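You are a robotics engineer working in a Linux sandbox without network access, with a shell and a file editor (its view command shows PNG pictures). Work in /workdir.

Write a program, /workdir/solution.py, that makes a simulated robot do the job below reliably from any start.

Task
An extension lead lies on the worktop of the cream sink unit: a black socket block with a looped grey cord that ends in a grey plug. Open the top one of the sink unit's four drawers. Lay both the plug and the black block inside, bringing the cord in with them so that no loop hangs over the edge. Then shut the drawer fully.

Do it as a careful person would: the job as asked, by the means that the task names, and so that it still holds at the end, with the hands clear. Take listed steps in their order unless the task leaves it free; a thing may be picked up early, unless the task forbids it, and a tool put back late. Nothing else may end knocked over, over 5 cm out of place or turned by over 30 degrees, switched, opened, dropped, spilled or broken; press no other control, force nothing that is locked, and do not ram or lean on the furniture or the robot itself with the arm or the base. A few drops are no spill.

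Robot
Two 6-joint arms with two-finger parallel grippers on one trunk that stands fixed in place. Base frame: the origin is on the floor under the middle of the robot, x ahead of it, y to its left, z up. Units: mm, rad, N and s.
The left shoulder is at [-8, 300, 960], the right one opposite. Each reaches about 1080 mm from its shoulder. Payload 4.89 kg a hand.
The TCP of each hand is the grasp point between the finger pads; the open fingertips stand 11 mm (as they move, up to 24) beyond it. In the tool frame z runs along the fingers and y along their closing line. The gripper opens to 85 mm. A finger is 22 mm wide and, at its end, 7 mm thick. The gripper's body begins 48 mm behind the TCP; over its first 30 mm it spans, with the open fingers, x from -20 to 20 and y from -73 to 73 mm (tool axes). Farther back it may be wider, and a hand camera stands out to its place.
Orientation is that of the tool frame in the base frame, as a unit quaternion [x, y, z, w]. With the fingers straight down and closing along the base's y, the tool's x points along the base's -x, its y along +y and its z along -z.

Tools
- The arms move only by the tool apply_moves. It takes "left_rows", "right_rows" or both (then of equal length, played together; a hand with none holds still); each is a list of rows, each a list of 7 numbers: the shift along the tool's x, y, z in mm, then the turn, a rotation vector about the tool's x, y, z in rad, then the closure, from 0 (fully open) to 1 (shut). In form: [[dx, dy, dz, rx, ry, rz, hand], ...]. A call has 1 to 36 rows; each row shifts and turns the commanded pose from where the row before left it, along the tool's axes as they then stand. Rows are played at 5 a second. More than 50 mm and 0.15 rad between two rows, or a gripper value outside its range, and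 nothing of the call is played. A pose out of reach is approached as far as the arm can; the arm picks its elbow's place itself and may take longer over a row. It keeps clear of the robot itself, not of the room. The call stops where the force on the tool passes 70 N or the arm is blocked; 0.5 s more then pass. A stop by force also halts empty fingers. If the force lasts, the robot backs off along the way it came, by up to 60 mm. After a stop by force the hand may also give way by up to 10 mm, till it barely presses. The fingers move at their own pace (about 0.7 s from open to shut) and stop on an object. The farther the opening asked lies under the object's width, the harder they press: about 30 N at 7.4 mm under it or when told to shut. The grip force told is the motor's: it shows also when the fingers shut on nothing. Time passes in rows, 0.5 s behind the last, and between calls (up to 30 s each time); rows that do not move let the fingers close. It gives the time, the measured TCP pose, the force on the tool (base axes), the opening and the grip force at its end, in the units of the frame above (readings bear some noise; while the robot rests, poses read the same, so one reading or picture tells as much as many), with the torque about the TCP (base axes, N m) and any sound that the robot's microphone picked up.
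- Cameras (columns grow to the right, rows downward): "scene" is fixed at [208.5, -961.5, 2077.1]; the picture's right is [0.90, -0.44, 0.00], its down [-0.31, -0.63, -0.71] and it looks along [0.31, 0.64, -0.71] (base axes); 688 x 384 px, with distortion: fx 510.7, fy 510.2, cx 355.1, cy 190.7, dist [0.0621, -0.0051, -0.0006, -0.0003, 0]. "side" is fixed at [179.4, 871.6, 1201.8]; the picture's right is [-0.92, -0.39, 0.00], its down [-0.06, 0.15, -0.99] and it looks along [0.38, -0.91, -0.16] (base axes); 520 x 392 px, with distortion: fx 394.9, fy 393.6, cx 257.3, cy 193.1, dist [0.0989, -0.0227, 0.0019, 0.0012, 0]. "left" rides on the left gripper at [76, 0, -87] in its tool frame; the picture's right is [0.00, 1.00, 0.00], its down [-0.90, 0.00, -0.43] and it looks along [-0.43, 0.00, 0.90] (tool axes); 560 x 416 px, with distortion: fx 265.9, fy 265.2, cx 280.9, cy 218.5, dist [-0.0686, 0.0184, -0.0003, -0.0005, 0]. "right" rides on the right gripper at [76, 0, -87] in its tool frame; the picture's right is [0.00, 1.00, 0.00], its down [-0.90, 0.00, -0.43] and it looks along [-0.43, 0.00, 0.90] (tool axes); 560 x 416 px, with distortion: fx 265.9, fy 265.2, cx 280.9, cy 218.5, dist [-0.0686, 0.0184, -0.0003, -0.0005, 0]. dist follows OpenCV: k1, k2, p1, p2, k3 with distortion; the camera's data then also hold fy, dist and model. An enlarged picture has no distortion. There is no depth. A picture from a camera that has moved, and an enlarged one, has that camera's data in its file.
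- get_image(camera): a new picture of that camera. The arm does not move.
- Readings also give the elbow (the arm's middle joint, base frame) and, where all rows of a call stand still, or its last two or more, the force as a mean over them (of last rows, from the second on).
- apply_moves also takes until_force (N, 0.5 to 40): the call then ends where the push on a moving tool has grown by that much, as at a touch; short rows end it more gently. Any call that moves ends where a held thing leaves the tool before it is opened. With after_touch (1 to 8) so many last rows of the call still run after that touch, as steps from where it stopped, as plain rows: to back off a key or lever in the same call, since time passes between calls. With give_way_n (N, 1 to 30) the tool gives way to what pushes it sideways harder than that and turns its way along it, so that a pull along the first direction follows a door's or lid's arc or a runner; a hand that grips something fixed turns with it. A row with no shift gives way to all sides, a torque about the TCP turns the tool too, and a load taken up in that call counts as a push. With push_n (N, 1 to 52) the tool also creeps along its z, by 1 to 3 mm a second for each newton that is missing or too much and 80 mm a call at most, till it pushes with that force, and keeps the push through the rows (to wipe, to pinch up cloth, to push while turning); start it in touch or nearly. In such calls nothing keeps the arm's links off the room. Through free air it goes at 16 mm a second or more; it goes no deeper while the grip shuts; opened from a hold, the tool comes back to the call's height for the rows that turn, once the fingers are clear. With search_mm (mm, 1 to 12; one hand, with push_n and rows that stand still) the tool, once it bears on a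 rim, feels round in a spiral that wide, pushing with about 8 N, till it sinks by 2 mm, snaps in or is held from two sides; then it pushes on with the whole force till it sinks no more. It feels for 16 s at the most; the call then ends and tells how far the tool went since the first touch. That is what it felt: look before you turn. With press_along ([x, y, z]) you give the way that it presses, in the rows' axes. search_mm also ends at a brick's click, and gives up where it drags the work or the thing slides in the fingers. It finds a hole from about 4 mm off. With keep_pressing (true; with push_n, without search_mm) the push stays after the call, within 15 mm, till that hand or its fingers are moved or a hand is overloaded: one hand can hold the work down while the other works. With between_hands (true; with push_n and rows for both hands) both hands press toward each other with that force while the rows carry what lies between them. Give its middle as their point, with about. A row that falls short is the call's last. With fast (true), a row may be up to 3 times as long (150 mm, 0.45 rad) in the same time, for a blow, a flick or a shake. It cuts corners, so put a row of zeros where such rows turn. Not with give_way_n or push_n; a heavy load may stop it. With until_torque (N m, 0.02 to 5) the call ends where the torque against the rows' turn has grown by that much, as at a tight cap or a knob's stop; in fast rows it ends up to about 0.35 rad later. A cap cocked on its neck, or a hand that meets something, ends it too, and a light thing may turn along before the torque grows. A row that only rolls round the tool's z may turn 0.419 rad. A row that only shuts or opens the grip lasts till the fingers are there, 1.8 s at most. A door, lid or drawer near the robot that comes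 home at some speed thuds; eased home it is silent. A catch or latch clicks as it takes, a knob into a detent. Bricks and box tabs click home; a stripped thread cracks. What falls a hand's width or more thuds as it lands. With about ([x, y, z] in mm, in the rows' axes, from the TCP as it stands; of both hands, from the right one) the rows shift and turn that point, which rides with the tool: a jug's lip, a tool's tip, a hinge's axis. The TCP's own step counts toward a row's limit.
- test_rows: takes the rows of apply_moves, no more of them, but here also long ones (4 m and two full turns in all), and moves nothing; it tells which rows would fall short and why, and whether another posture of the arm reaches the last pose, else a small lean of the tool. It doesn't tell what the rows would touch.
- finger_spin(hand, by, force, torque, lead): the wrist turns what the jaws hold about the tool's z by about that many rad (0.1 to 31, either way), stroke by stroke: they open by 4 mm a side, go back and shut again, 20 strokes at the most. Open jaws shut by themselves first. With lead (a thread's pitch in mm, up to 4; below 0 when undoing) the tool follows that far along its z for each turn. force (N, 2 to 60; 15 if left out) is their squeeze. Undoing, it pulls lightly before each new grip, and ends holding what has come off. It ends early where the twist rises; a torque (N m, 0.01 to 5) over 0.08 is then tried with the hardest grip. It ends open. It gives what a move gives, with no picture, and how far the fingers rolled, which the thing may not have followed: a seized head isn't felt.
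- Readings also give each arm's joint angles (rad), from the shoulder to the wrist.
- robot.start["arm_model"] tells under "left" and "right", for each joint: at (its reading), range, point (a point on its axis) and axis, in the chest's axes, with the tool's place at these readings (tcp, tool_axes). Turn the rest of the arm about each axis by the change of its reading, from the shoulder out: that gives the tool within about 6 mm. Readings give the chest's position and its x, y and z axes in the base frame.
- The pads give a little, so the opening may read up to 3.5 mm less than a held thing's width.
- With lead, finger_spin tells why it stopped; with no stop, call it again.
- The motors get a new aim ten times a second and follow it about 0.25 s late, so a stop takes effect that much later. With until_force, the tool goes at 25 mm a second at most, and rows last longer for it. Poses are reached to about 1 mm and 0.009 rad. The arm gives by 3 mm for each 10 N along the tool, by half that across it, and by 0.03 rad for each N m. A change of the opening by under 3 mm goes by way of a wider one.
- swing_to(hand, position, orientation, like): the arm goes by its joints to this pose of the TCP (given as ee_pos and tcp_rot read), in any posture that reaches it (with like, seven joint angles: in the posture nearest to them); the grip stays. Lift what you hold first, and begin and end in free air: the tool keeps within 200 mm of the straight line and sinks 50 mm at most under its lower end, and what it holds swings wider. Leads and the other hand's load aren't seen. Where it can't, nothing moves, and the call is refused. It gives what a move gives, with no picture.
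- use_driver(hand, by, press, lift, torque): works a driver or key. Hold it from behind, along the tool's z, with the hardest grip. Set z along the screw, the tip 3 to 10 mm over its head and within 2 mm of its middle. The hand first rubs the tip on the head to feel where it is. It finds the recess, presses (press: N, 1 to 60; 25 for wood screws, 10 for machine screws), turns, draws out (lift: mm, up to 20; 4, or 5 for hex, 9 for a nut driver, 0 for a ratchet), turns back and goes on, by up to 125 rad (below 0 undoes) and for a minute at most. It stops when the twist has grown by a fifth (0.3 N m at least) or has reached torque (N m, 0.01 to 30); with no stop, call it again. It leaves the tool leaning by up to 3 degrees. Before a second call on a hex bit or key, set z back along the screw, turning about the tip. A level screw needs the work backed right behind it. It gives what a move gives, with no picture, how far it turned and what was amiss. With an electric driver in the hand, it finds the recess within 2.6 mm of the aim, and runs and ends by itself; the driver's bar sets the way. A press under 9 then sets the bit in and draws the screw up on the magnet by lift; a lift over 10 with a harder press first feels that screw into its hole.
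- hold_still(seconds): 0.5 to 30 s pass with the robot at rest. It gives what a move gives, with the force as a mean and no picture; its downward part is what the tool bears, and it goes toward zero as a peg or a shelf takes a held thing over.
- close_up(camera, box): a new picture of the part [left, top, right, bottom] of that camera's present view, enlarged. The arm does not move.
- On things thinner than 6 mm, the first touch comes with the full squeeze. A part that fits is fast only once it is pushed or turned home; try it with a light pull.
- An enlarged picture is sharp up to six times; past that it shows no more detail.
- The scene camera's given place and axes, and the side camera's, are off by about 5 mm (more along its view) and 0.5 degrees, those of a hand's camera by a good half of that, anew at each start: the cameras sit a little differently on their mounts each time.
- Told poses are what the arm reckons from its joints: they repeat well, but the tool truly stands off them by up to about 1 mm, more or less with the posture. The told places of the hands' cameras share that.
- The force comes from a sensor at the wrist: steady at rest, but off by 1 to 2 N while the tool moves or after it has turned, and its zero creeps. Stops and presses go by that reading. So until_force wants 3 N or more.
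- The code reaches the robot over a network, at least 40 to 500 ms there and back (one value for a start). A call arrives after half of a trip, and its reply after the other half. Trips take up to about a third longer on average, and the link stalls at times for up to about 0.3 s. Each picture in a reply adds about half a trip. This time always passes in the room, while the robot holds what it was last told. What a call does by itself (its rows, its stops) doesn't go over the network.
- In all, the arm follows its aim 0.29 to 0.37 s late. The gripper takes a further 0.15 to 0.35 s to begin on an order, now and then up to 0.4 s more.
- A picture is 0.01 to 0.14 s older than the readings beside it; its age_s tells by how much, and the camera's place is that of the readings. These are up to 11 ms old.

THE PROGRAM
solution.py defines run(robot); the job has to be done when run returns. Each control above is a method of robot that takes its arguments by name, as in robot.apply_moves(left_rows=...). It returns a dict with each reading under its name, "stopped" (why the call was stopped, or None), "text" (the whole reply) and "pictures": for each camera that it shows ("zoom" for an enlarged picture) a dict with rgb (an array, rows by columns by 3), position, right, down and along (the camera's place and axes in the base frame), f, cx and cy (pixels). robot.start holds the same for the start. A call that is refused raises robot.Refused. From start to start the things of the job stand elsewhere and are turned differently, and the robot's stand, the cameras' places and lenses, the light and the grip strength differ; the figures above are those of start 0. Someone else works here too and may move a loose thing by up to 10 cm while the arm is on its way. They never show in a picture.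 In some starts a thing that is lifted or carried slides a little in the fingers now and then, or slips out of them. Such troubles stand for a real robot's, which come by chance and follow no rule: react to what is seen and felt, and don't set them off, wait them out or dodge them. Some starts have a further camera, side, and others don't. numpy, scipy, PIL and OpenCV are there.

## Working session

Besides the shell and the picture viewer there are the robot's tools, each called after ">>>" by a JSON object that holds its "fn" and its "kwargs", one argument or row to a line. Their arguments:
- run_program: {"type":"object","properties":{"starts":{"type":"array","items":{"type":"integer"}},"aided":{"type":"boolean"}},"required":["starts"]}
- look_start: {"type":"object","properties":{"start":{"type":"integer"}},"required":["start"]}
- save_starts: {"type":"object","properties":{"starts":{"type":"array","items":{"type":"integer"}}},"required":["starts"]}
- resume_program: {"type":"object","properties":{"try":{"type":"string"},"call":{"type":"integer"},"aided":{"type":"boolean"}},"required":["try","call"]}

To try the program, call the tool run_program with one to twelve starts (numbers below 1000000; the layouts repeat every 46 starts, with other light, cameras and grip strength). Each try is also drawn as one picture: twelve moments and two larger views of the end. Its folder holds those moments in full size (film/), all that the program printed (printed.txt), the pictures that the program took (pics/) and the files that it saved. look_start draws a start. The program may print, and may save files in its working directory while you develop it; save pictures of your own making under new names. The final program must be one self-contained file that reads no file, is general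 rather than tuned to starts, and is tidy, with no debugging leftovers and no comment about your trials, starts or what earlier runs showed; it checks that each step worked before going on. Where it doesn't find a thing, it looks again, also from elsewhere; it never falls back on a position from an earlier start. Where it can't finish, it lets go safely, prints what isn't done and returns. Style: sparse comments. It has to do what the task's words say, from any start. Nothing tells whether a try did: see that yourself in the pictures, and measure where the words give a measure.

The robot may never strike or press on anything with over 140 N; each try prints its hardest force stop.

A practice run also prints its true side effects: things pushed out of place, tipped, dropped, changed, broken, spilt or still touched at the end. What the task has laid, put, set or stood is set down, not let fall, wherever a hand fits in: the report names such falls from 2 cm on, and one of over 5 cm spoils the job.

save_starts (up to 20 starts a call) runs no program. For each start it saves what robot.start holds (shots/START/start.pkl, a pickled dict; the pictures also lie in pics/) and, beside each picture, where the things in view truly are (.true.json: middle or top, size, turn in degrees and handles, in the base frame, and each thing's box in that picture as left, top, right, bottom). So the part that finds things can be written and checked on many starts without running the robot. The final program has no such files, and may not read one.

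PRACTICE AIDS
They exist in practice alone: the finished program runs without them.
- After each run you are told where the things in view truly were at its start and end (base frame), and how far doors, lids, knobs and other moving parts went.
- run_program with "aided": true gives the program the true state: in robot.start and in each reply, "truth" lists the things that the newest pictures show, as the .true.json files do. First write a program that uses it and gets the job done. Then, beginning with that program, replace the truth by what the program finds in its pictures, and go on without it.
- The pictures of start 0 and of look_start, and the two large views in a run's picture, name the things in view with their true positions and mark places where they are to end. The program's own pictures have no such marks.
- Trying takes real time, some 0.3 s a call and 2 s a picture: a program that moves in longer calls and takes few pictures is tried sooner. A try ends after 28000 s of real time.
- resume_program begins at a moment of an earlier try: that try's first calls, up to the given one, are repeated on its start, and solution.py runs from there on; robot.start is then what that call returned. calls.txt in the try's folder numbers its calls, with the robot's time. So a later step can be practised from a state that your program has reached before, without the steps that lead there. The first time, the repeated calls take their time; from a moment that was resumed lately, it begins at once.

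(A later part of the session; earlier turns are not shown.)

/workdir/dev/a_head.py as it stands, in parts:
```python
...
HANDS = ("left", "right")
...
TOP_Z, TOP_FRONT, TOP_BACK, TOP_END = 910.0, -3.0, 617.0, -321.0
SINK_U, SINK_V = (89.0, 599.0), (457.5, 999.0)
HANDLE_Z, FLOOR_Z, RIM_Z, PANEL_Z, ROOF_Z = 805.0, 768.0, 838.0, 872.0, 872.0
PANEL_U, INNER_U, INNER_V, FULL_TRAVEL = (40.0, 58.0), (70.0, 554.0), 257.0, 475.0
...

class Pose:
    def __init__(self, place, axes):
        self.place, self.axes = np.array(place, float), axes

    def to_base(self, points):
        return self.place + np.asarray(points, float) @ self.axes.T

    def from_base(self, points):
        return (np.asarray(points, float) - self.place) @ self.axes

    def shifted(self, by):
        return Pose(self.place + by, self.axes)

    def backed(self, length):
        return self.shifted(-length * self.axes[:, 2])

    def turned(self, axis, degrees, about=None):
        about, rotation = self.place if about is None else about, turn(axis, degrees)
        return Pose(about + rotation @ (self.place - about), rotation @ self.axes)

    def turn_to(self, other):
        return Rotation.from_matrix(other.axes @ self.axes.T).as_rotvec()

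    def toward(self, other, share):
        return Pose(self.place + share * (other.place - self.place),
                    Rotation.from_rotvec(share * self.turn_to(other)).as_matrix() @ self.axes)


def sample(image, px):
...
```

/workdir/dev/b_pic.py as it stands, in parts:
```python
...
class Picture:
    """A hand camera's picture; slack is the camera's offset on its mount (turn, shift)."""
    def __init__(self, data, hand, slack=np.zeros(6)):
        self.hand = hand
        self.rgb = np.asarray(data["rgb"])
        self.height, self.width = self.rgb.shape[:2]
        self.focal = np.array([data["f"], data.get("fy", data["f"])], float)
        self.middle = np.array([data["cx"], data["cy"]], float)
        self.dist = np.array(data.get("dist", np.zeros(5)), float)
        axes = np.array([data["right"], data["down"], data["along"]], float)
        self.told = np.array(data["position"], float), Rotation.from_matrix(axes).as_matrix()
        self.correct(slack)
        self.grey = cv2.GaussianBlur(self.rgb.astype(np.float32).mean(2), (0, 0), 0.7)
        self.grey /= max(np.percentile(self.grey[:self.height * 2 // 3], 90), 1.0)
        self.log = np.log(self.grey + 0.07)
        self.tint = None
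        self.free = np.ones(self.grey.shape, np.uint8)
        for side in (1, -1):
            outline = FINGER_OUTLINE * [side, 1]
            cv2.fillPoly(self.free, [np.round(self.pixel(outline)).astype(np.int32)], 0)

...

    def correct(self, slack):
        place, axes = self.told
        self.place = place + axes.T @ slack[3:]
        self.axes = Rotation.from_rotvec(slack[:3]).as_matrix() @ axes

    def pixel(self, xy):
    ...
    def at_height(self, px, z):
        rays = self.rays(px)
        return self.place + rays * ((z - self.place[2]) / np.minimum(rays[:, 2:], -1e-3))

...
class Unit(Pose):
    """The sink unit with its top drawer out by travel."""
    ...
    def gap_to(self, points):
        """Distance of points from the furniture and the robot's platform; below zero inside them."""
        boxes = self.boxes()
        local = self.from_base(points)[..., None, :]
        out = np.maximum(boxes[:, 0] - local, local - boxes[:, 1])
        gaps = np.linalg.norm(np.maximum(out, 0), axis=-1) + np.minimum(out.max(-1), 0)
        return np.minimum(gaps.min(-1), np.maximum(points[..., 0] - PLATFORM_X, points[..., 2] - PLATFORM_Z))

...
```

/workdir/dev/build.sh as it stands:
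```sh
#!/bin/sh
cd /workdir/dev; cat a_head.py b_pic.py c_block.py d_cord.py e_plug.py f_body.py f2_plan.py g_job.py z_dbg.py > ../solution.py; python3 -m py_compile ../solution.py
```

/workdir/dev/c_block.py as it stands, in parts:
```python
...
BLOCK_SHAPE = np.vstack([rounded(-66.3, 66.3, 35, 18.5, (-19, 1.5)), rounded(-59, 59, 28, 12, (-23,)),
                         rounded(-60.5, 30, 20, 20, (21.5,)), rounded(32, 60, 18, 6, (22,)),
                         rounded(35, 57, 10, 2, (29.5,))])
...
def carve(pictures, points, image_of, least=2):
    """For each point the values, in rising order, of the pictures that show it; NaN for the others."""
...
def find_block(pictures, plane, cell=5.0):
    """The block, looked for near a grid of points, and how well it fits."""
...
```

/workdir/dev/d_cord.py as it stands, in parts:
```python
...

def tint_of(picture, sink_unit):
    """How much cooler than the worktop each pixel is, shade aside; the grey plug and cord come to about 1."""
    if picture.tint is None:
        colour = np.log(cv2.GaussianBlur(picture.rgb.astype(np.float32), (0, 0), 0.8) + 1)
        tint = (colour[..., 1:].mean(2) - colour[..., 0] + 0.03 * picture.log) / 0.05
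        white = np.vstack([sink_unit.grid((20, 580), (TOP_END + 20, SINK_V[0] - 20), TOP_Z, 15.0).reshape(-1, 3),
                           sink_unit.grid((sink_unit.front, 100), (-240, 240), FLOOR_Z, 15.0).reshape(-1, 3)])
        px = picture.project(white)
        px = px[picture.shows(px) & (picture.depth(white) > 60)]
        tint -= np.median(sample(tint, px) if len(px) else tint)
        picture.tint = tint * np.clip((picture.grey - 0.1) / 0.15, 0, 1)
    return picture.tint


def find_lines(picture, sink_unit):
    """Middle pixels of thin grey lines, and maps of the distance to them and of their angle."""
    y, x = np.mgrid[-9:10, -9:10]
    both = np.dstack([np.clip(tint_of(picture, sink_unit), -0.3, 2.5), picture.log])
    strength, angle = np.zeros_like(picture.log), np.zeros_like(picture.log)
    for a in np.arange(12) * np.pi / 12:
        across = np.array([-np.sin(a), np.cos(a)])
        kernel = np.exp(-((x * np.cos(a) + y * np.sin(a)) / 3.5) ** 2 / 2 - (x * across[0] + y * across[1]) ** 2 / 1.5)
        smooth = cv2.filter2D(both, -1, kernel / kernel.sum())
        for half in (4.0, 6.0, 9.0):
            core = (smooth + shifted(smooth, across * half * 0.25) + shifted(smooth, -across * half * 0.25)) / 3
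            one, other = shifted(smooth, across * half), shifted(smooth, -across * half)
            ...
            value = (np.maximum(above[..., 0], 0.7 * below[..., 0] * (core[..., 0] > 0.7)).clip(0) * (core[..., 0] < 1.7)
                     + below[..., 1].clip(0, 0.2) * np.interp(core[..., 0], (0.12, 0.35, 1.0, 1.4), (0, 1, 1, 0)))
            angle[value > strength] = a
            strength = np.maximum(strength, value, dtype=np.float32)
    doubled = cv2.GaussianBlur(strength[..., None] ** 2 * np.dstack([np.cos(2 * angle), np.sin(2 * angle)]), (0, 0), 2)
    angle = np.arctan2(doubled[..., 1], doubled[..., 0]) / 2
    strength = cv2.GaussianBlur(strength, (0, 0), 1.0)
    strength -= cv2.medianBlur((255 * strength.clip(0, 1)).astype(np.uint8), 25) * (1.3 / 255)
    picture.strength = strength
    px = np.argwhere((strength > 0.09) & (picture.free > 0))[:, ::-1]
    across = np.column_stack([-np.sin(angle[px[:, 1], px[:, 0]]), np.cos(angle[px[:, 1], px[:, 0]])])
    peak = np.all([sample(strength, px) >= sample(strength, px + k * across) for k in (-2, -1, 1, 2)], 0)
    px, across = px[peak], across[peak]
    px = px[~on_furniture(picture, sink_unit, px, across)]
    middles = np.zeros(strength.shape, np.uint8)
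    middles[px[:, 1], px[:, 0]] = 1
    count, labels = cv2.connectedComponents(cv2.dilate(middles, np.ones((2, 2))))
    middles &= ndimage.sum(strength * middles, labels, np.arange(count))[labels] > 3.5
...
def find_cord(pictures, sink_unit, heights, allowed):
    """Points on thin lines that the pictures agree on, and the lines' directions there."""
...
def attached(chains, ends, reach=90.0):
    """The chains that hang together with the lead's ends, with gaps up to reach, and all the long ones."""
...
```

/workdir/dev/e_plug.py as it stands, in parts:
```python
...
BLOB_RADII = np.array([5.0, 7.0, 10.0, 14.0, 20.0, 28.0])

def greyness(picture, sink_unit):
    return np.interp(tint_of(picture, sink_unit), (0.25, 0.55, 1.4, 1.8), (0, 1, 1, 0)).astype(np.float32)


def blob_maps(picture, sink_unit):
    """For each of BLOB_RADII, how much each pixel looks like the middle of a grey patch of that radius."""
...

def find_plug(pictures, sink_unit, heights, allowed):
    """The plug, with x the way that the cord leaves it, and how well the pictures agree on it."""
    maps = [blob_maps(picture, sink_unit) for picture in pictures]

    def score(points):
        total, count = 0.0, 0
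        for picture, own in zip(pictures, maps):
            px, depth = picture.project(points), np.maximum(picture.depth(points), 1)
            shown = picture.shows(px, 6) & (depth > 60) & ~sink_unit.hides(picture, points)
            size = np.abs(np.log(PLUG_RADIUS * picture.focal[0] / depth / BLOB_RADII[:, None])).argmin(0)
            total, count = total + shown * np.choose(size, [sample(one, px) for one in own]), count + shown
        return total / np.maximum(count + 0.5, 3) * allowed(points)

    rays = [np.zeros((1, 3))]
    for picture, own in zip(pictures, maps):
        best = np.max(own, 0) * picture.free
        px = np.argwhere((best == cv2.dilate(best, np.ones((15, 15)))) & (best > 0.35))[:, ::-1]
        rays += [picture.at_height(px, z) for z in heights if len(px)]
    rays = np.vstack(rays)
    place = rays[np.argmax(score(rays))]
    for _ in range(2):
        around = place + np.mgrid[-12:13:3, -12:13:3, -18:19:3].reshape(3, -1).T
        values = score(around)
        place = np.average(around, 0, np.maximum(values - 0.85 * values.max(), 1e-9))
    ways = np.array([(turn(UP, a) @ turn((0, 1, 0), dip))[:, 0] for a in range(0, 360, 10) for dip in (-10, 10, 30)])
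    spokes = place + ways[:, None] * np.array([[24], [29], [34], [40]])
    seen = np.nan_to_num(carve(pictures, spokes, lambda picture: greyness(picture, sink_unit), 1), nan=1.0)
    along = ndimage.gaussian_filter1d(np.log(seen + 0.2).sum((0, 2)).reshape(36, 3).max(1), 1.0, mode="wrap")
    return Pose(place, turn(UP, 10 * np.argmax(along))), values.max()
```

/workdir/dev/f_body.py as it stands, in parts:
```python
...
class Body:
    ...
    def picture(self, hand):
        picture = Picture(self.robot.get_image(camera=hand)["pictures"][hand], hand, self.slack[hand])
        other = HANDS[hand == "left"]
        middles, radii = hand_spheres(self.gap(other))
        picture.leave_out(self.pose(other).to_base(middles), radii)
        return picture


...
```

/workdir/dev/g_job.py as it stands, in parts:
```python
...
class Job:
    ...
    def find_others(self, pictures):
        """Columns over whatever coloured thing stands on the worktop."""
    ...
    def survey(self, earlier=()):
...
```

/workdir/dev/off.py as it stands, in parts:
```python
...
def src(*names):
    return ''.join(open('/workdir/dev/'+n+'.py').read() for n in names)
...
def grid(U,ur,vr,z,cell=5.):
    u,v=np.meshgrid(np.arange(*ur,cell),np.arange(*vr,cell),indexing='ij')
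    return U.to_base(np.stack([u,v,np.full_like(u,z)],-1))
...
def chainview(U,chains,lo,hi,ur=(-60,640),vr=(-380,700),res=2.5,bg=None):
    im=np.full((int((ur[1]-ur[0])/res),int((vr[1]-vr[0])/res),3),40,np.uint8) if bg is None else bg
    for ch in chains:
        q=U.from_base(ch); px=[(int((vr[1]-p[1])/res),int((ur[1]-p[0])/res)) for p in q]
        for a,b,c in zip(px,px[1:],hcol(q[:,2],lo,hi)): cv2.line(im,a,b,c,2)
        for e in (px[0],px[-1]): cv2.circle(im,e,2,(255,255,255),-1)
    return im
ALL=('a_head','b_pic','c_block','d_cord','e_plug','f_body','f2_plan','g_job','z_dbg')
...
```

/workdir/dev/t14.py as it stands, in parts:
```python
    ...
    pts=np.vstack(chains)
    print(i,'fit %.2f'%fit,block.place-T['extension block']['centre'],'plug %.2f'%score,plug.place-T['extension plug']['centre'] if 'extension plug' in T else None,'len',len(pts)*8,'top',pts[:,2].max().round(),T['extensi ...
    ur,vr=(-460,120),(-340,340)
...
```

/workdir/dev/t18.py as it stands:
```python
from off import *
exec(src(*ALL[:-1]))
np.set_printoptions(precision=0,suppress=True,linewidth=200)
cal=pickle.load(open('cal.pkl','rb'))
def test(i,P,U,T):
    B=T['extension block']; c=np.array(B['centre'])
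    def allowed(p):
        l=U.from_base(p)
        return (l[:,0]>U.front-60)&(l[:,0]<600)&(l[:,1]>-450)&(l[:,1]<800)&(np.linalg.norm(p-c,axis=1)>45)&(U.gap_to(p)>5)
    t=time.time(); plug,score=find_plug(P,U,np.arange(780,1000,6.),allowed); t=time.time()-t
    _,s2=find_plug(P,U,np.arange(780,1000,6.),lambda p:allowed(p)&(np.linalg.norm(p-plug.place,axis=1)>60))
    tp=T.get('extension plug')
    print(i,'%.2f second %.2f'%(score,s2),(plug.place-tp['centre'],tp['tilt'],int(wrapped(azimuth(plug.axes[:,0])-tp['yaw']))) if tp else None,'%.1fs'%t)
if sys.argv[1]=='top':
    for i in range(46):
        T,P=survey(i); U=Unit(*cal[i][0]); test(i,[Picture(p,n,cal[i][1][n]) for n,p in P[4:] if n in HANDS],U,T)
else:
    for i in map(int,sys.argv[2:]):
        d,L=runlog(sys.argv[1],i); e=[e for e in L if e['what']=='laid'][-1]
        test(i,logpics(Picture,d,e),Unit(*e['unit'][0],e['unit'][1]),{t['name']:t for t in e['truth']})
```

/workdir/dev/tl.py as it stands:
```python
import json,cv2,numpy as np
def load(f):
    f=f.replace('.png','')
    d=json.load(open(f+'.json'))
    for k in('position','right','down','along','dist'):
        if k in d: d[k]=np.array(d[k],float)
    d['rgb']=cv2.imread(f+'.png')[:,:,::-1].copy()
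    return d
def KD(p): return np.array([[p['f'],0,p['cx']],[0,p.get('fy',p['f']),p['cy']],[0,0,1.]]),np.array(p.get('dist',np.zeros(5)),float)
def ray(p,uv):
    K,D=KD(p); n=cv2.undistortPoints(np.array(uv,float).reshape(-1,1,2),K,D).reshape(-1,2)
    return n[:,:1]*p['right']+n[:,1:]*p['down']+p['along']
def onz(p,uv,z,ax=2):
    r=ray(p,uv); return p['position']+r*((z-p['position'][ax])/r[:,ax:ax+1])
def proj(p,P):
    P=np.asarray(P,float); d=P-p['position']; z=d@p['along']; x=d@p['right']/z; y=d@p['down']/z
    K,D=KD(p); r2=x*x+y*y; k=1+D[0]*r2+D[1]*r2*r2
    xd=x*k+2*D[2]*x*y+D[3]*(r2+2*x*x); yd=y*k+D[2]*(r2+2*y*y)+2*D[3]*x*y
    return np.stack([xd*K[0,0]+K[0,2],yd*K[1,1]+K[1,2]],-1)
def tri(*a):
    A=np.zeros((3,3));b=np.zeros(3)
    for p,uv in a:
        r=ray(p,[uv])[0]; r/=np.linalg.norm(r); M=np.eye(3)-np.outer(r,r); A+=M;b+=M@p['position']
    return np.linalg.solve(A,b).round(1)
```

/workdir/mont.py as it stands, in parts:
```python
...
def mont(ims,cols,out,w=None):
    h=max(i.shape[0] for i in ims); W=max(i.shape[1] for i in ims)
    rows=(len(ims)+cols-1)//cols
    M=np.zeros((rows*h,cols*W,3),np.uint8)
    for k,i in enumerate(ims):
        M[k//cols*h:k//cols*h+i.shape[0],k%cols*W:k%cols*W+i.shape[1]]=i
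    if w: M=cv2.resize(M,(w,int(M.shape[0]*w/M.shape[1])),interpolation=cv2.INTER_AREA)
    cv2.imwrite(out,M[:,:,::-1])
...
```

View /workdir/v/m.png

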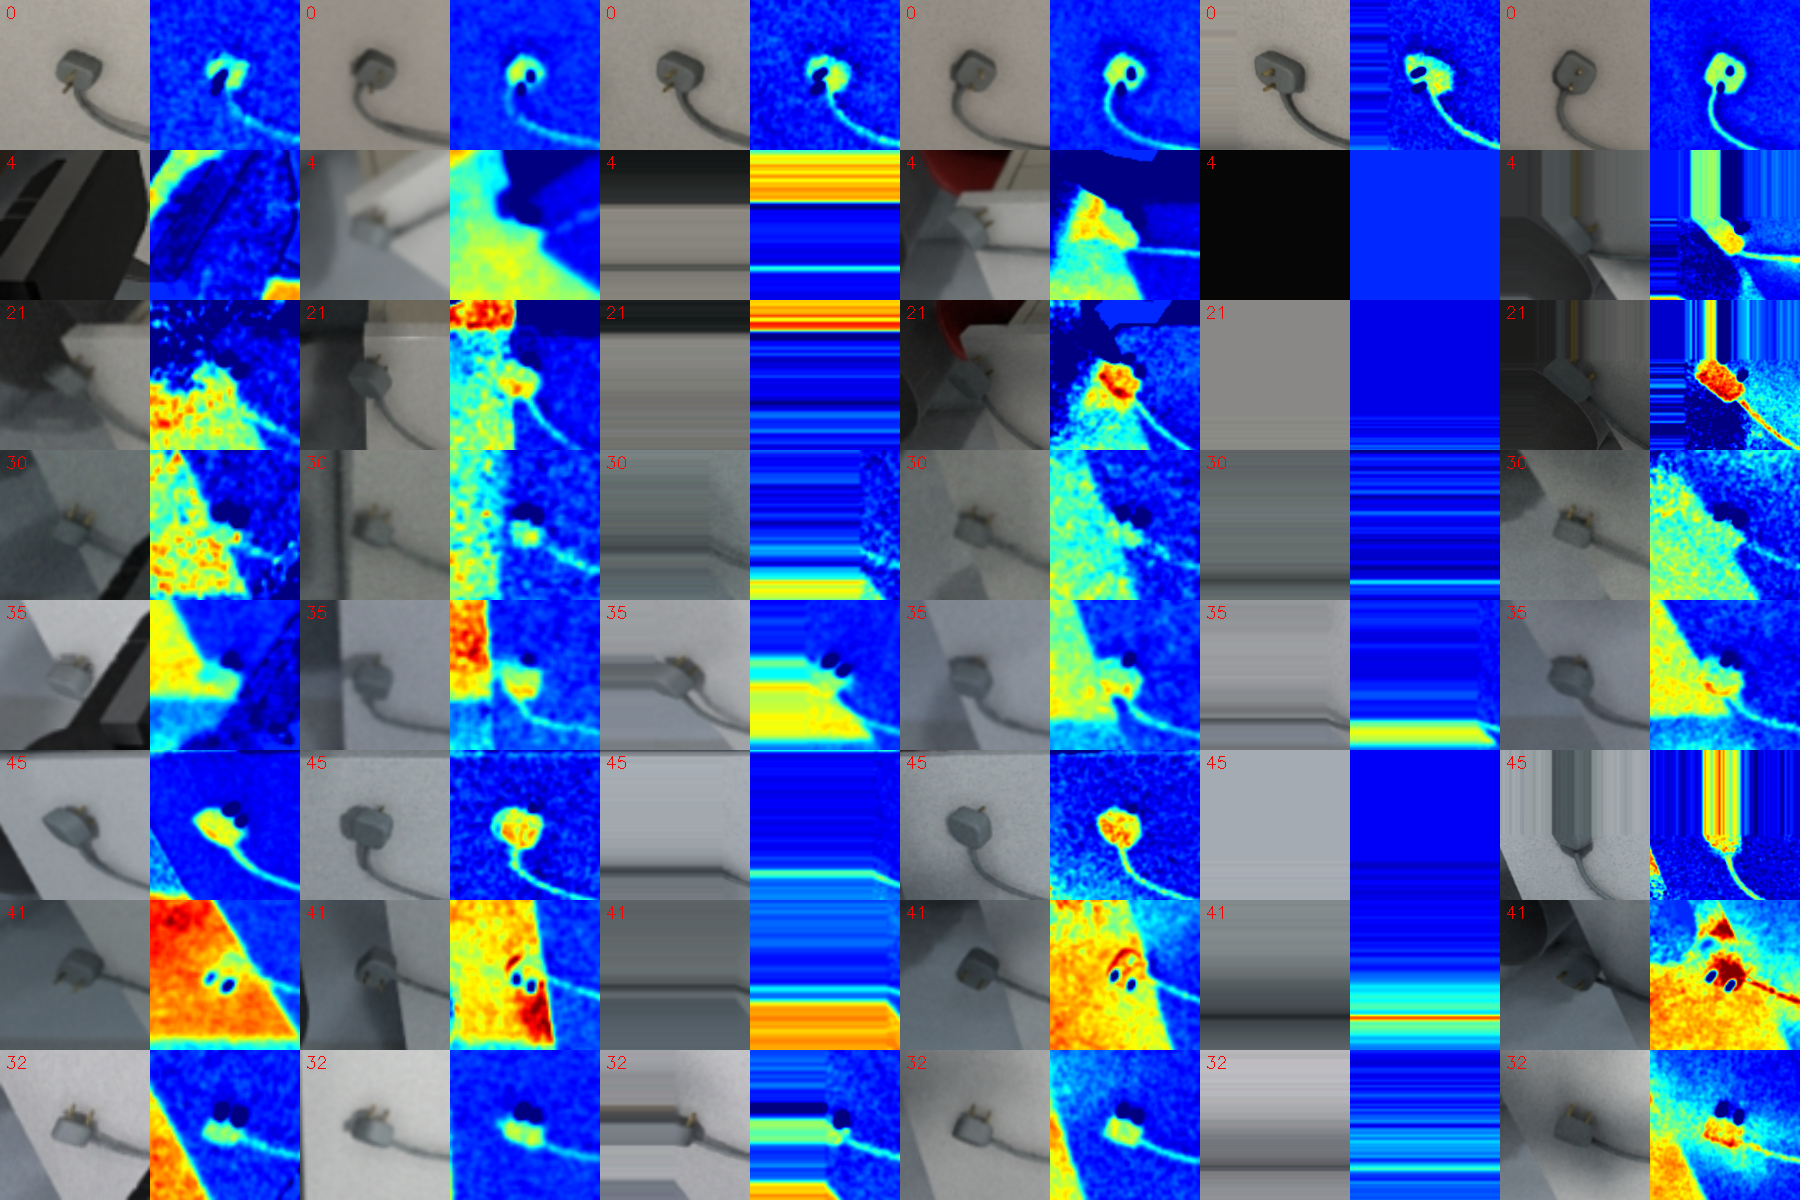

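```bash
cd /workdir/dev; python3 - <<'EOF'
s=open('d_cord.py').read()
a=s.index('def tint_of'); b=s.index('def find_lines')
s=s[:a]+s[b:]
s=s.replace("np.clip(tint_of(picture, sink_unit), -0.3, 2.5)","np.clip(picture.tint, -0.3, 2.5)").replace("    picture.strength = strength\n","")
open('d_cord.py','w').write(s)
s=open('b_pic.py').read()
s=s.replace("        self.tint = None\n","        self.ground = self.tint = None\n")
s=s.replace('''    def correct(self, slack):
''','''    def balance(self, sink_unit):
        """Marks the light ground, worktop and drawer, and maps how much cooler than it each pixel is, shade aside.

        The grey plug and cord come to a tint of about 1.
        """
        px = np.mgrid[:self.height:2, :self.width:2][::-1].reshape(2, -1).T
        top, rim = (sink_unit.from_base(self.at_height(px, z)) for z in (TOP_Z, RIM_Z))
        ground = (within(top, (TOP_FRONT, TOP_BACK - 20), (TOP_END + 4, SINK_V[0] - 5))
                  | within(rim, (sink_unit.front, PANEL_U[0]), (-INNER_V - 6, INNER_V + 6)))
        ground = ground.reshape((self.height + 1) // 2, -1).astype(np.uint8)
        self.ground = cv2.resize(ground, (self.width, self.height)) * self.free
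        colour = np.log(cv2.GaussianBlur(self.rgb.astype(np.float32), (0, 0), 0.8) + 1)
        tint = (colour[..., 1:].mean(2) - colour[..., 0] + 0.03 * self.log) / 0.05
        tint -= np.median(tint[self.ground > 0] if self.ground.any() else tint)
        self.tint = tint * np.clip((self.grey - 0.1) / 0.15, 0, 1)

    def correct(self, slack):
''')
open('b_pic.py','w').write(s)
s=open('a_head.py').read()
s=s.replace('''class Pose:''','''def within(points, *ranges):
    return np.all([(points[..., k] > low) & (points[..., k] < high) for k, (low, high) in enumerate(ranges)], 0)


class Pose:''')
open('a_head.py','w').write(s)
s=open('e_plug.py').read()
a=s.index('def greyness'); b=s.index('def find_plug')
s=s[:a]+'''def blob_maps(picture):
    """For each of BLOB_RADII, how much a grey patch of that radius stands out on the ground around each pixel."""
    grey = np.where(picture.tint > 4, 0, np.maximum(picture.tint, -0.6 * picture.tint - 0.5).clip(0, 1.6))
    out = np.hypot(*np.mgrid[-12:13, -12:13])
    maps = []
    for radius in BLOB_RADII:
        small, known = (cv2.resize(image.astype(np.float32), None, fx=5 / radius, fy=5 / radius,
                                   interpolation=cv2.INTER_AREA) for image in (grey, picture.ground))
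        thick = cv2.morphologyEx(small, cv2.MORPH_OPEN, cv2.getStructuringElement(cv2.MORPH_ELLIPSE, (5, 5)))

        def mean_in(image, kernel, least):
            total, area = (cv2.filter2D(k, -1, kernel / kernel.sum(), borderType=cv2.BORDER_CONSTANT)
                           for k in (image * known, known))
            return total / np.maximum(area, least)

        value = mean_in((small + 2 * thick) / 3, out <= 4, 0.6) - 1.3 * mean_in(thick, (out > 8) & (out <= 12), 0.2)
        maps.append(cv2.resize(value, (picture.width, picture.height)))
    return maps


'''+s[b:]
s=s.replace("blob_maps(picture, sink_unit) for","blob_maps(picture) for").replace("lambda picture: greyness(picture, sink_unit), 1), nan=1.0)","lambda picture: np.where(picture.ground, picture.tint.clip(0, 0.7), 0.3), 1), nan=0.3)")
s=s.replace("shown * np.choose(size, [sample(one, px) for one in own]), count + shown","shown * np.choose(size, [sample(one, px) for one in own]).clip(0, 1), count + shown")
open('e_plug.py','w').write(s)
s=open('t18.py').read()
s=s.replace("    B=T['extension block']","    for p in P: p.balance(U)\n    B=T['extension block']").replace("_,s2=find_plug","p2,s2=find_plug").replace("%(score,s2),","%(score,s2),U.from_base(p2.place),")
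open('t18.py','w').write(s)
EOF
python3 t18.py 011 0 1 2 3 7 12 13 25 32 39 42 | sed 's/array//g'; python3 t18.py top| sed 's/array//g'
```

```text
0 0.64 second 0.32 [466. 185. 927.] (([ 2.,  3., -7.]), 180, -70) 0.9s
1 0.88 second 0.33 [473. 187. 924.] (([-4.,  2.,  4.]), 53, -174) 0.9s
2 0.91 second 0.42 [471. 187. 923.] (([-0., -6.,  6.]), 27, -1) 0.7s
3 0.87 second 0.37 [458. 182. 928.] (([-3., -1., 10.]), 20, 122) 0.9s
7 0.90 second 0.43 [456. 181. 928.] (([ 2., -3.,  8.]), 22, -16) 0.9s
12 0.88 second 0.34 [457. 183. 928.] (([ 1., -2.,  9.]), 18, -75) 0.7s
13 0.92 second 0.39 [466. 186. 926.] (([ 2., -4.,  8.]), 16, -3) 0.6s
25 0.92 second 0.37 [475. 187. 922.] (([ 1., -2.,  9.]), 3, -1) 0.6s
32 0.76 second 0.39 [476. 187. 921.] (([3., 1., 9.]), 44, -119) 0.9s
39 0.90 second 0.29 [474. 188. 927.] (([ 6., -0.,  6.]), 33, -1) 0.8s
42 0.89 second 0.41 [471. 185. 924.] (([ 4., -6.,  6.]), 41, -4) 0.6s
0 0.64 second 0.39 [438. 252. 919.] (([ 4., -2., -9.]), 180, 1) 0.6s
1 0.91 second 0.37 [472. 186. 930.] (([ 5., -2.,  6.]), 23, -4) 0.6s
2 0.84 second 0.51 [ 188. -181.  981.] (([ 8., -6.,  2.]), 31, -65) 0.7s
3 0.88 second 0.51 [  75. -161.  993.] (([-0., -4.,  3.]), 29, 142) 0.6s
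4 0.67 second 0.40 [462. 184. 940.] (([14.,  7., -3.]), 46, -10) 0.6s
5 0.77 second 0.39 [ 357. -131.  979.] (([ 4.,  9., -5.]), 143, -17) 0.7s
6 0.91 second 0.46 [472. 187. 935.] (([ 3., -5.,  6.]), 10, 163) 0.7s
7 0.81 second 0.67 [  85. -278.  983.] (([10., -3., -5.]), 14, -26) 0.7s
8 0.85 second 0.43 [ 295. -179.  987.] (([-0., -2., 11.]), 8, 12) 0.6s
9 0.92 second 0.43 [126. -53. 996.] (([ 2., -3.,  9.]), 4, -45) 0.7s
10 0.88 second 0.38 [477. 188. 929.] (([ 5., -3.,  8.]), 14, -10) 0.7s
11 0.89 second 0.40 [ 289. -107.  997.] (([-5.,  2.,  9.]), 35, -111) 0.7s
12 0.90 second 0.48 [  97. -117. 1000.] (([ 5., -5.,  5.]), 18, -3) 0.8s
13 0.91 second 0.54 [332. -80. 982.] (([ 8., -5.,  5.]), 10, -16) 0.8s
14 0.84 second 0.71 [ 270. -243.  977.] (([ 4., -2.,  6.]), 4, -177) 0.7s
15 0.91 second 0.42 [283.  19. 985.] (([ 2., -1., 11.]), 9, -121) 0.6s
16 0.91 second 0.55 [497.  26. 923.] (([ 8., -2.,  3.]), 9, -15) 0.7s
17 0.91 second 0.39 [474. 187. 927.] (([-4., -1., 13.]), 17, -131) 0.7s
18 0.91 second 0.51 [255. -26. 991.] (([-2., -1., 10.]), 17, -129) 0.6s
19 0.75 second 0.57 [423. 208. 926.] (([ 9., -2.,  4.]), 43, -105) 0.8s
20 0.89 second 0.50 [ 338. -217.  983.] (([ 2., -2., 10.]), 4, 41) 0.8s
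21 0.51 second 0.35 [471. 187. 935.] (([13.,  1., -7.]), 35, -23) 0.8s
22 0.92 second 0.38 [469. 188. 930.] (([ 6., -4.,  6.]), 24, -1) 0.7s
23 0.91 second 0.45 [ 292. -100.  982.] (([-3., -0., 14.]), 7, 33) 0.7s
24 0.77 second 0.38 [467. 186. 933.] (([-9.,  2., -5.]), 138, -113) 0.7s
25 0.91 second 0.54 [ 165. -129.  989.] (([-1.,  1., 12.]), 3, 58) 0.8s
26 0.90 second 0.52 [309. -59. 986.] (([ 1., -2., 10.]), 4, 41) 0.7s
27 0.88 second 0.38 [ 259. -157.  979.] (([-5., -1., 10.]), 26, -129) 0.7s
28 0.86 second 0.44 [ 144. -186.  988.] (([ 7., -4.,  6.]), 36, -68) 0.7s
29 0.92 second 0.47 [299. 266. 968.] (([ 3., -1.,  7.]), 3, -2) 0.6s
30 0.64 second 0.32 [468. 189. 936.] (([16., -0.,  2.]), 41, -75) 0.7s
31 0.91 second 0.55 [ 276. -120.  983.] (([ 5., -1.,  8.]), 5, 69) 0.6s
32 0.73 second 0.47 [479. 189. 925.] (([ 7., -2.,  7.]), 44, -21) 0.8s
33 0.84 second 0.37 [472. 188. 936.] (([ 6., -2.,  7.]), 43, -112) 0.7s
34 0.91 second 0.60 [508. 239. 919.] (([ 1., -4.,  5.]), 30, 80) 0.7s
35 0.83 second 0.48 [ 217. -255.  987.] (([-4.,  0., 15.]), 16, -9) 0.7s
36 0.64 second 0.52 [430. 221. 918.] (([12., -2.,  1.]), 42, -68) 0.8s
37 0.91 second 0.43 [469. 187. 935.] (([ 2., -1.,  8.]), 3, 100) 0.7s
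38 0.89 second 0.41 [270. -46. 979.] (([-3., -1.,  7.]), 27, -115) 0.8s
39 0.86 second 0.43 [ 28. -36. 989.] (([4., 2., 7.]), 33, -34) 0.8s
40 0.74 second 0.40 [473. 188. 926.] (([ 3., -2.,  9.]), 41, -118) 0.7s
41 0.55 second 0.30 [443.  29. 922.] (([238., 527.,  -9.]), 177, 2) 0.9s
42 0.76 second 0.41 [ 332. -219.  974.] (([ 9., -3.,  4.]), 41, -124) 1.0s
43 0.89 second 0.48 [ 353. -130.  975.] (([-5., -2.,  9.]), 37, 98) 0.7s
44 0.87 second 0.37 [478. 187. 930.] (([ 0., -3.,  8.]), 10, 142) 0.8s
45 0.89 second 0.57 [  45. -210.  989.] (([ 7., -9., -1.]), 30, 5) 0.8s
```

```bash
cd /workdir/dev; cat > t20.py <<'EOF'
from off import *
exec(src(*ALL[:-1]))
def note(*a,**k): pass
np.set_printoptions(precision=0,suppress=True,linewidth=200)
cal=pickle.load(open('cal.pkl','rb')); ims=[]; S={}
for i in map(int,sys.argv[2:]):
    T,P=survey(i); U=Unit(*cal[i][0]); pics=[Picture(p,n,cal[i][1][n]) for n,p in P[4:] if n in HANDS]
    for p in pics: p.balance(U)
    J=Job.__new__(Job); J.unit=U; others=cKDTree(J.find_others(pics))
    block,fit=find_block(pics,U.grid((-40,620),(-340,500),TOP_Z+23,5.))
    def allowed(points):
        return within(U.from_base(points),(-60,580),(-420,560))&(block.gap_to(points)>0)&(others.query(points,distance_upper_bound=20)[0]>12)
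    plug,score=find_plug(pics,U,np.arange(922,950,4.),lambda p:allowed(p)*(1-0.006*np.abs(p[...,2]-934)))
    ch=attached(find_cord(pics,U,np.arange(908,1070,3.),allowed),(block.to_base(BLOCK_SHAPE),plug.place),60)
    ur,vr,res=(-60,640),(-420,640),2.6
    pl=grid(U,ur,vr,914,res)[::-1,::-1]
    bg=np.nan_to_num(np.nanmedian(carve(pics,pl,lambda p:p.grey,1),0)); bg=np.repeat(np.clip(bg*200,0,255).astype(np.uint8)[...,None],3,2).copy()
    tv=chainview(U,ch,905,1030,ur,vr,res,bg); px=lambda p:(int((vr[1]-U.from_base(p)[1])/res),int((ur[1]-U.from_base(p)[0])/res))
    cv2.line(tv,px(plug.place),px(plug.to_base((40,0,0))),(255,0,255),2)
    for p in others.data[:-1:7]: cv2.circle(tv,px(p),1,(0,255,0),-1)
    cv2.putText(tv,'%d top%d/%d L%d'%(i,T['extension lead']['top_z']-910,np.vstack(ch)[:,2].max()-910,8*sum(len(c) for c in ch)),(5,20),0,0.6,(255,255,0),2)
    ims+=[tv]
mont(ims,5,sys.argv[1])
EOF
(python3 -W ignore t20.py /workdir/v/a.png $(seq 0 22) &) ; python3 -W ignore t20.py /workdir/v/b.png $(seq 23 45); sleep 8
```

```text
Traceback (most recent call last):
  File "/workdir/dev/t20.py", line 21, in <module>
    cv2.putText(tv,'%d top%d/%d L%d'%(i,T['extension lead']['top_z']-910,np.vstack(ch)[:,2].max()-910,8*sum(len(c) for c in ch)),(5,20),0,0.6,(255,255,0),2)
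                                        ~^^^^^^^^^^^^^^^^^^
KeyError: 'extension lead'
```

View /workdir/v/a.png

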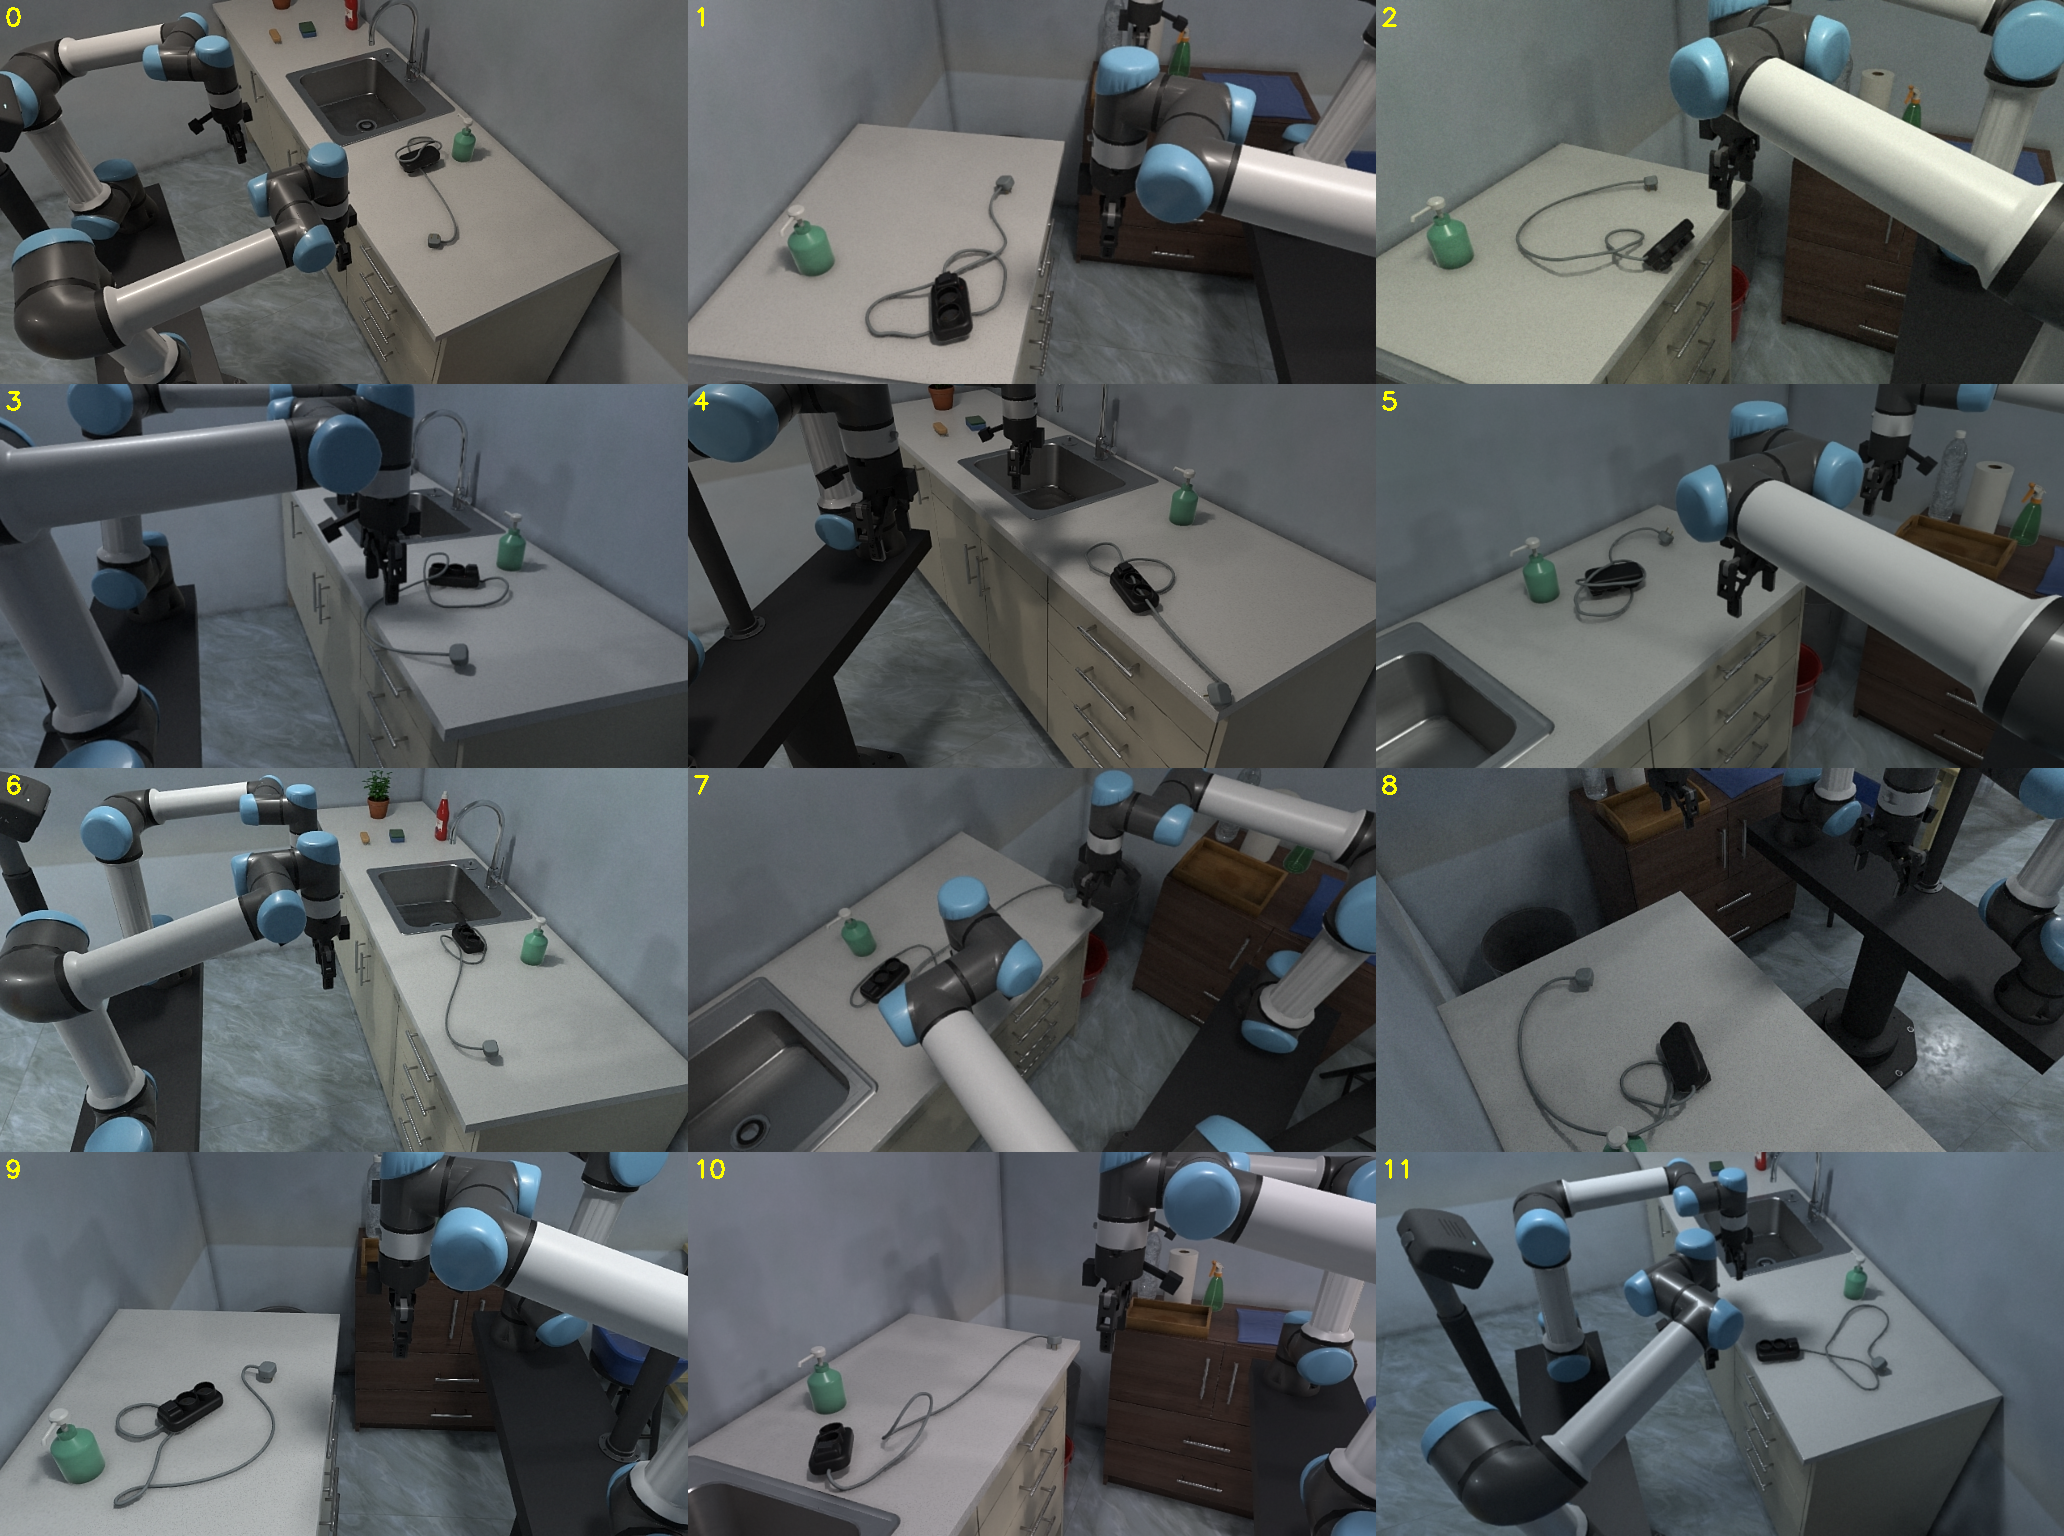

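View /workdir/v/b.png

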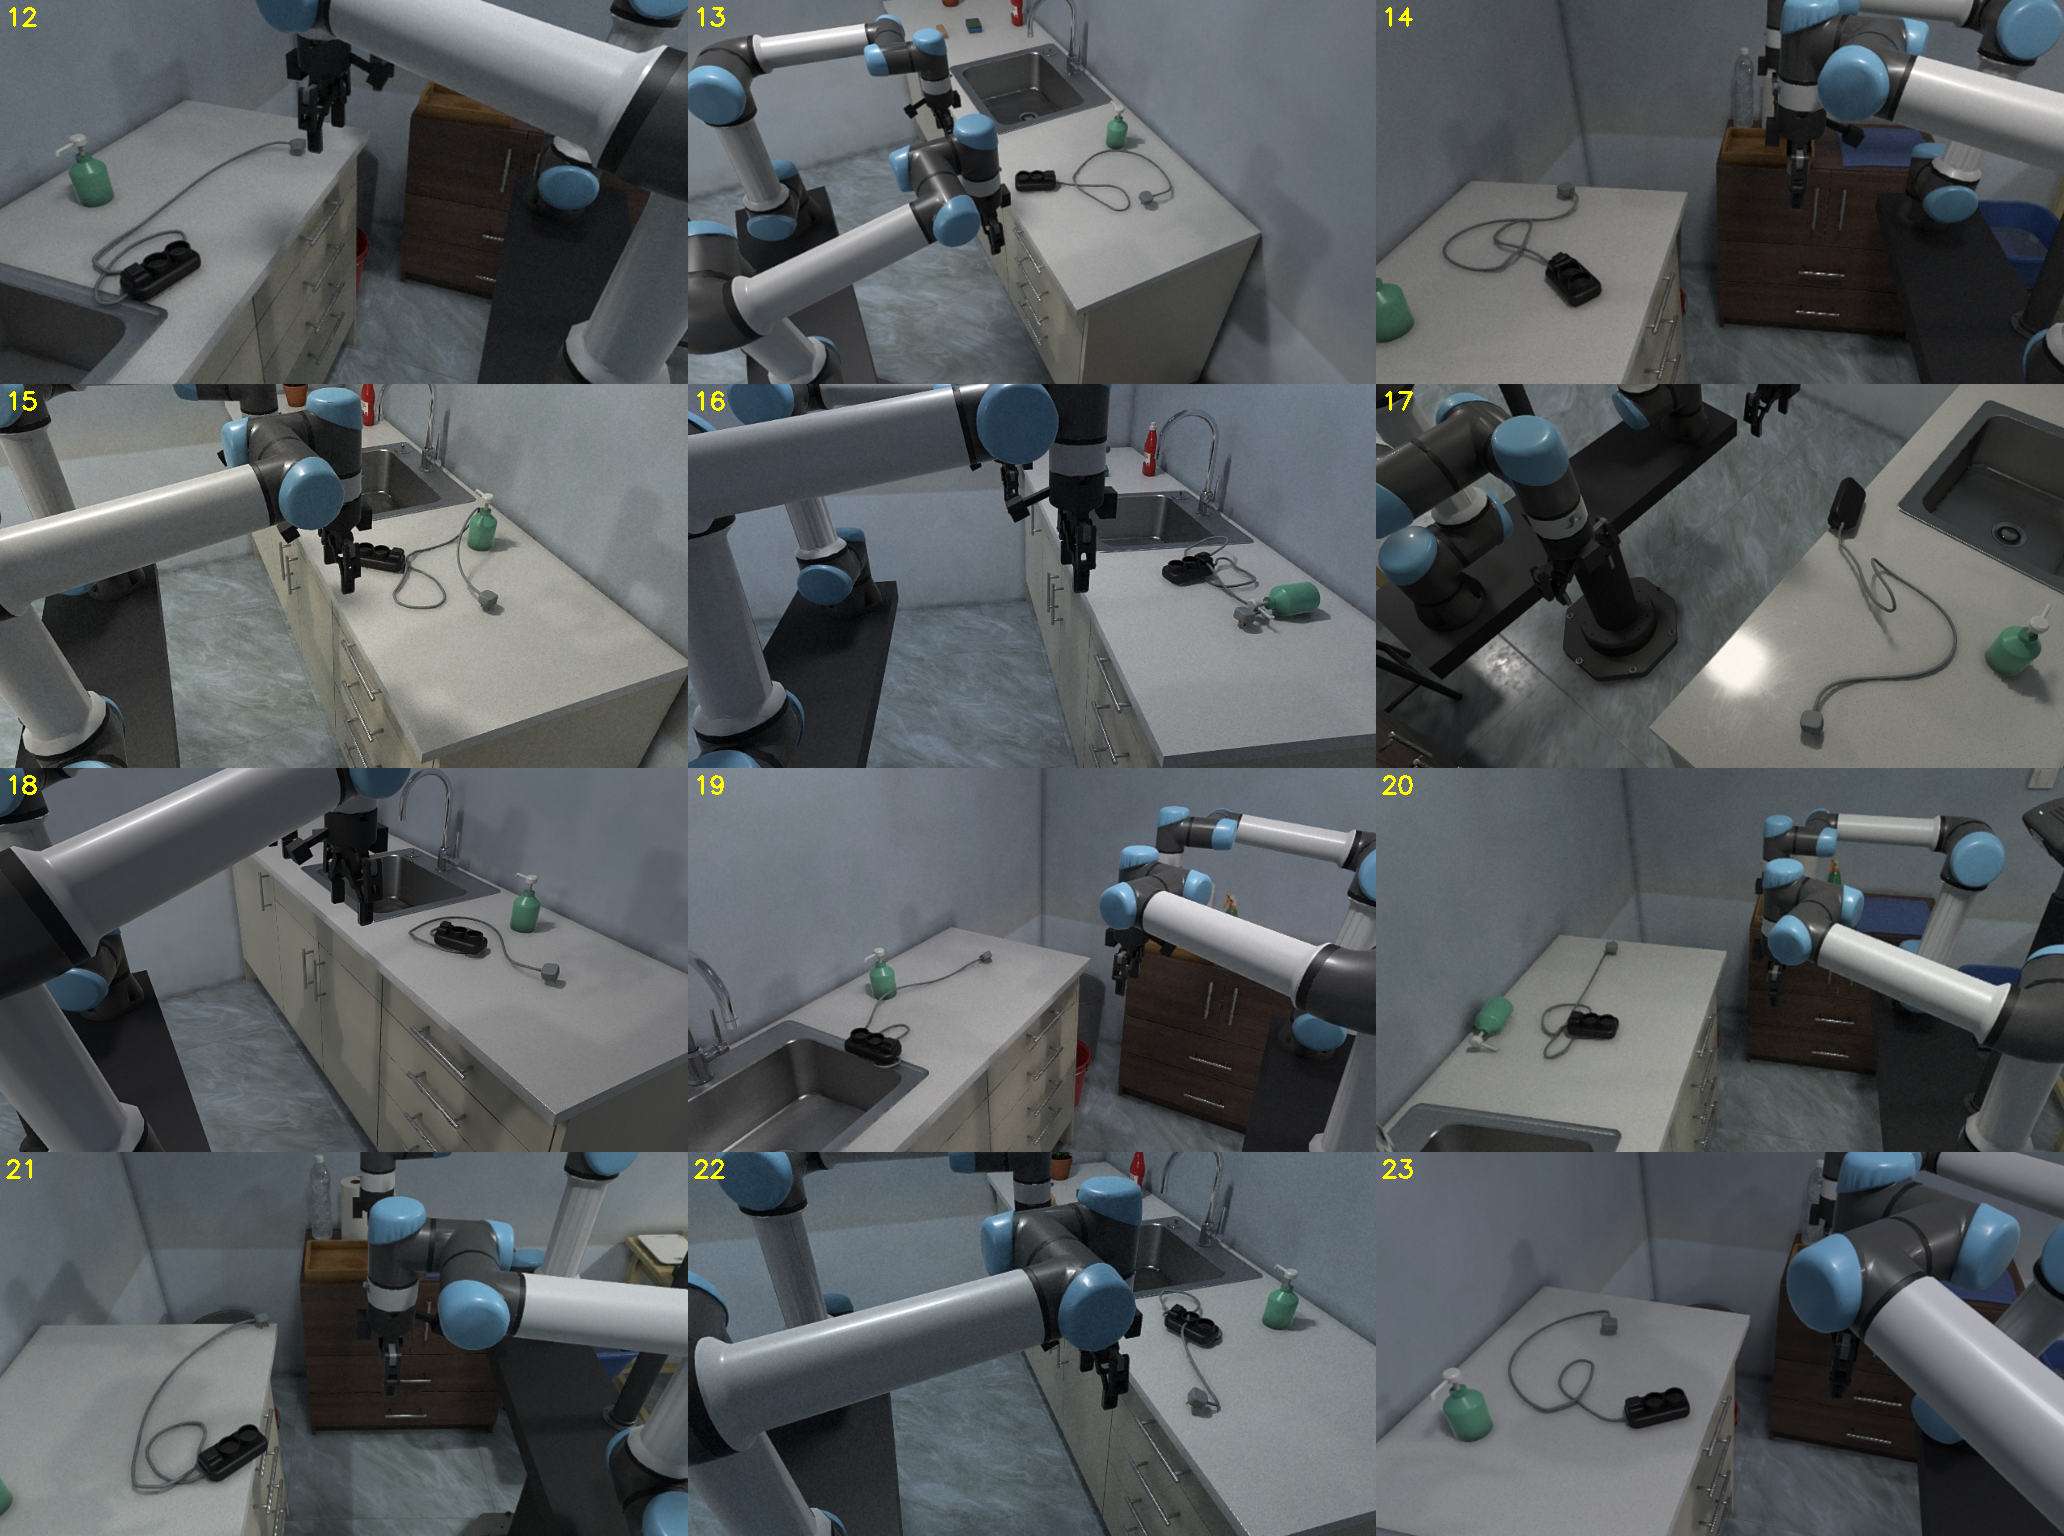

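```bash
cd /workdir/dev; sed -i "s/T\['extension lead'\]\['top_z'\]-910/T.get('extension lead',{'top_z':0})['top_z']-910/; s/(-420,640),2.6/(-420,640),3.2/; s/mont(ims,5,/mont(ims,6,/" t20.py; rm -f ../v/a.png ../v/b.png
python3 -W ignore t20.py /workdir/v/a.png $(seq 0 23) & python3 -W ignore t20.py /workdir/v/b.png $(seq 24 45); wait; python3 -c "
import cv2,numpy as np
cv2.imwrite('/workdir/v/m.png',np.vstack([cv2.imread('/workdir/v/a.png'),cv2.imread('/workdir/v/b.png')]))"; ls -la ../v/m.png
```

```text
-rw-r--r-- 1 agent agent 3727741 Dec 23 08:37 ../v/m.png
```

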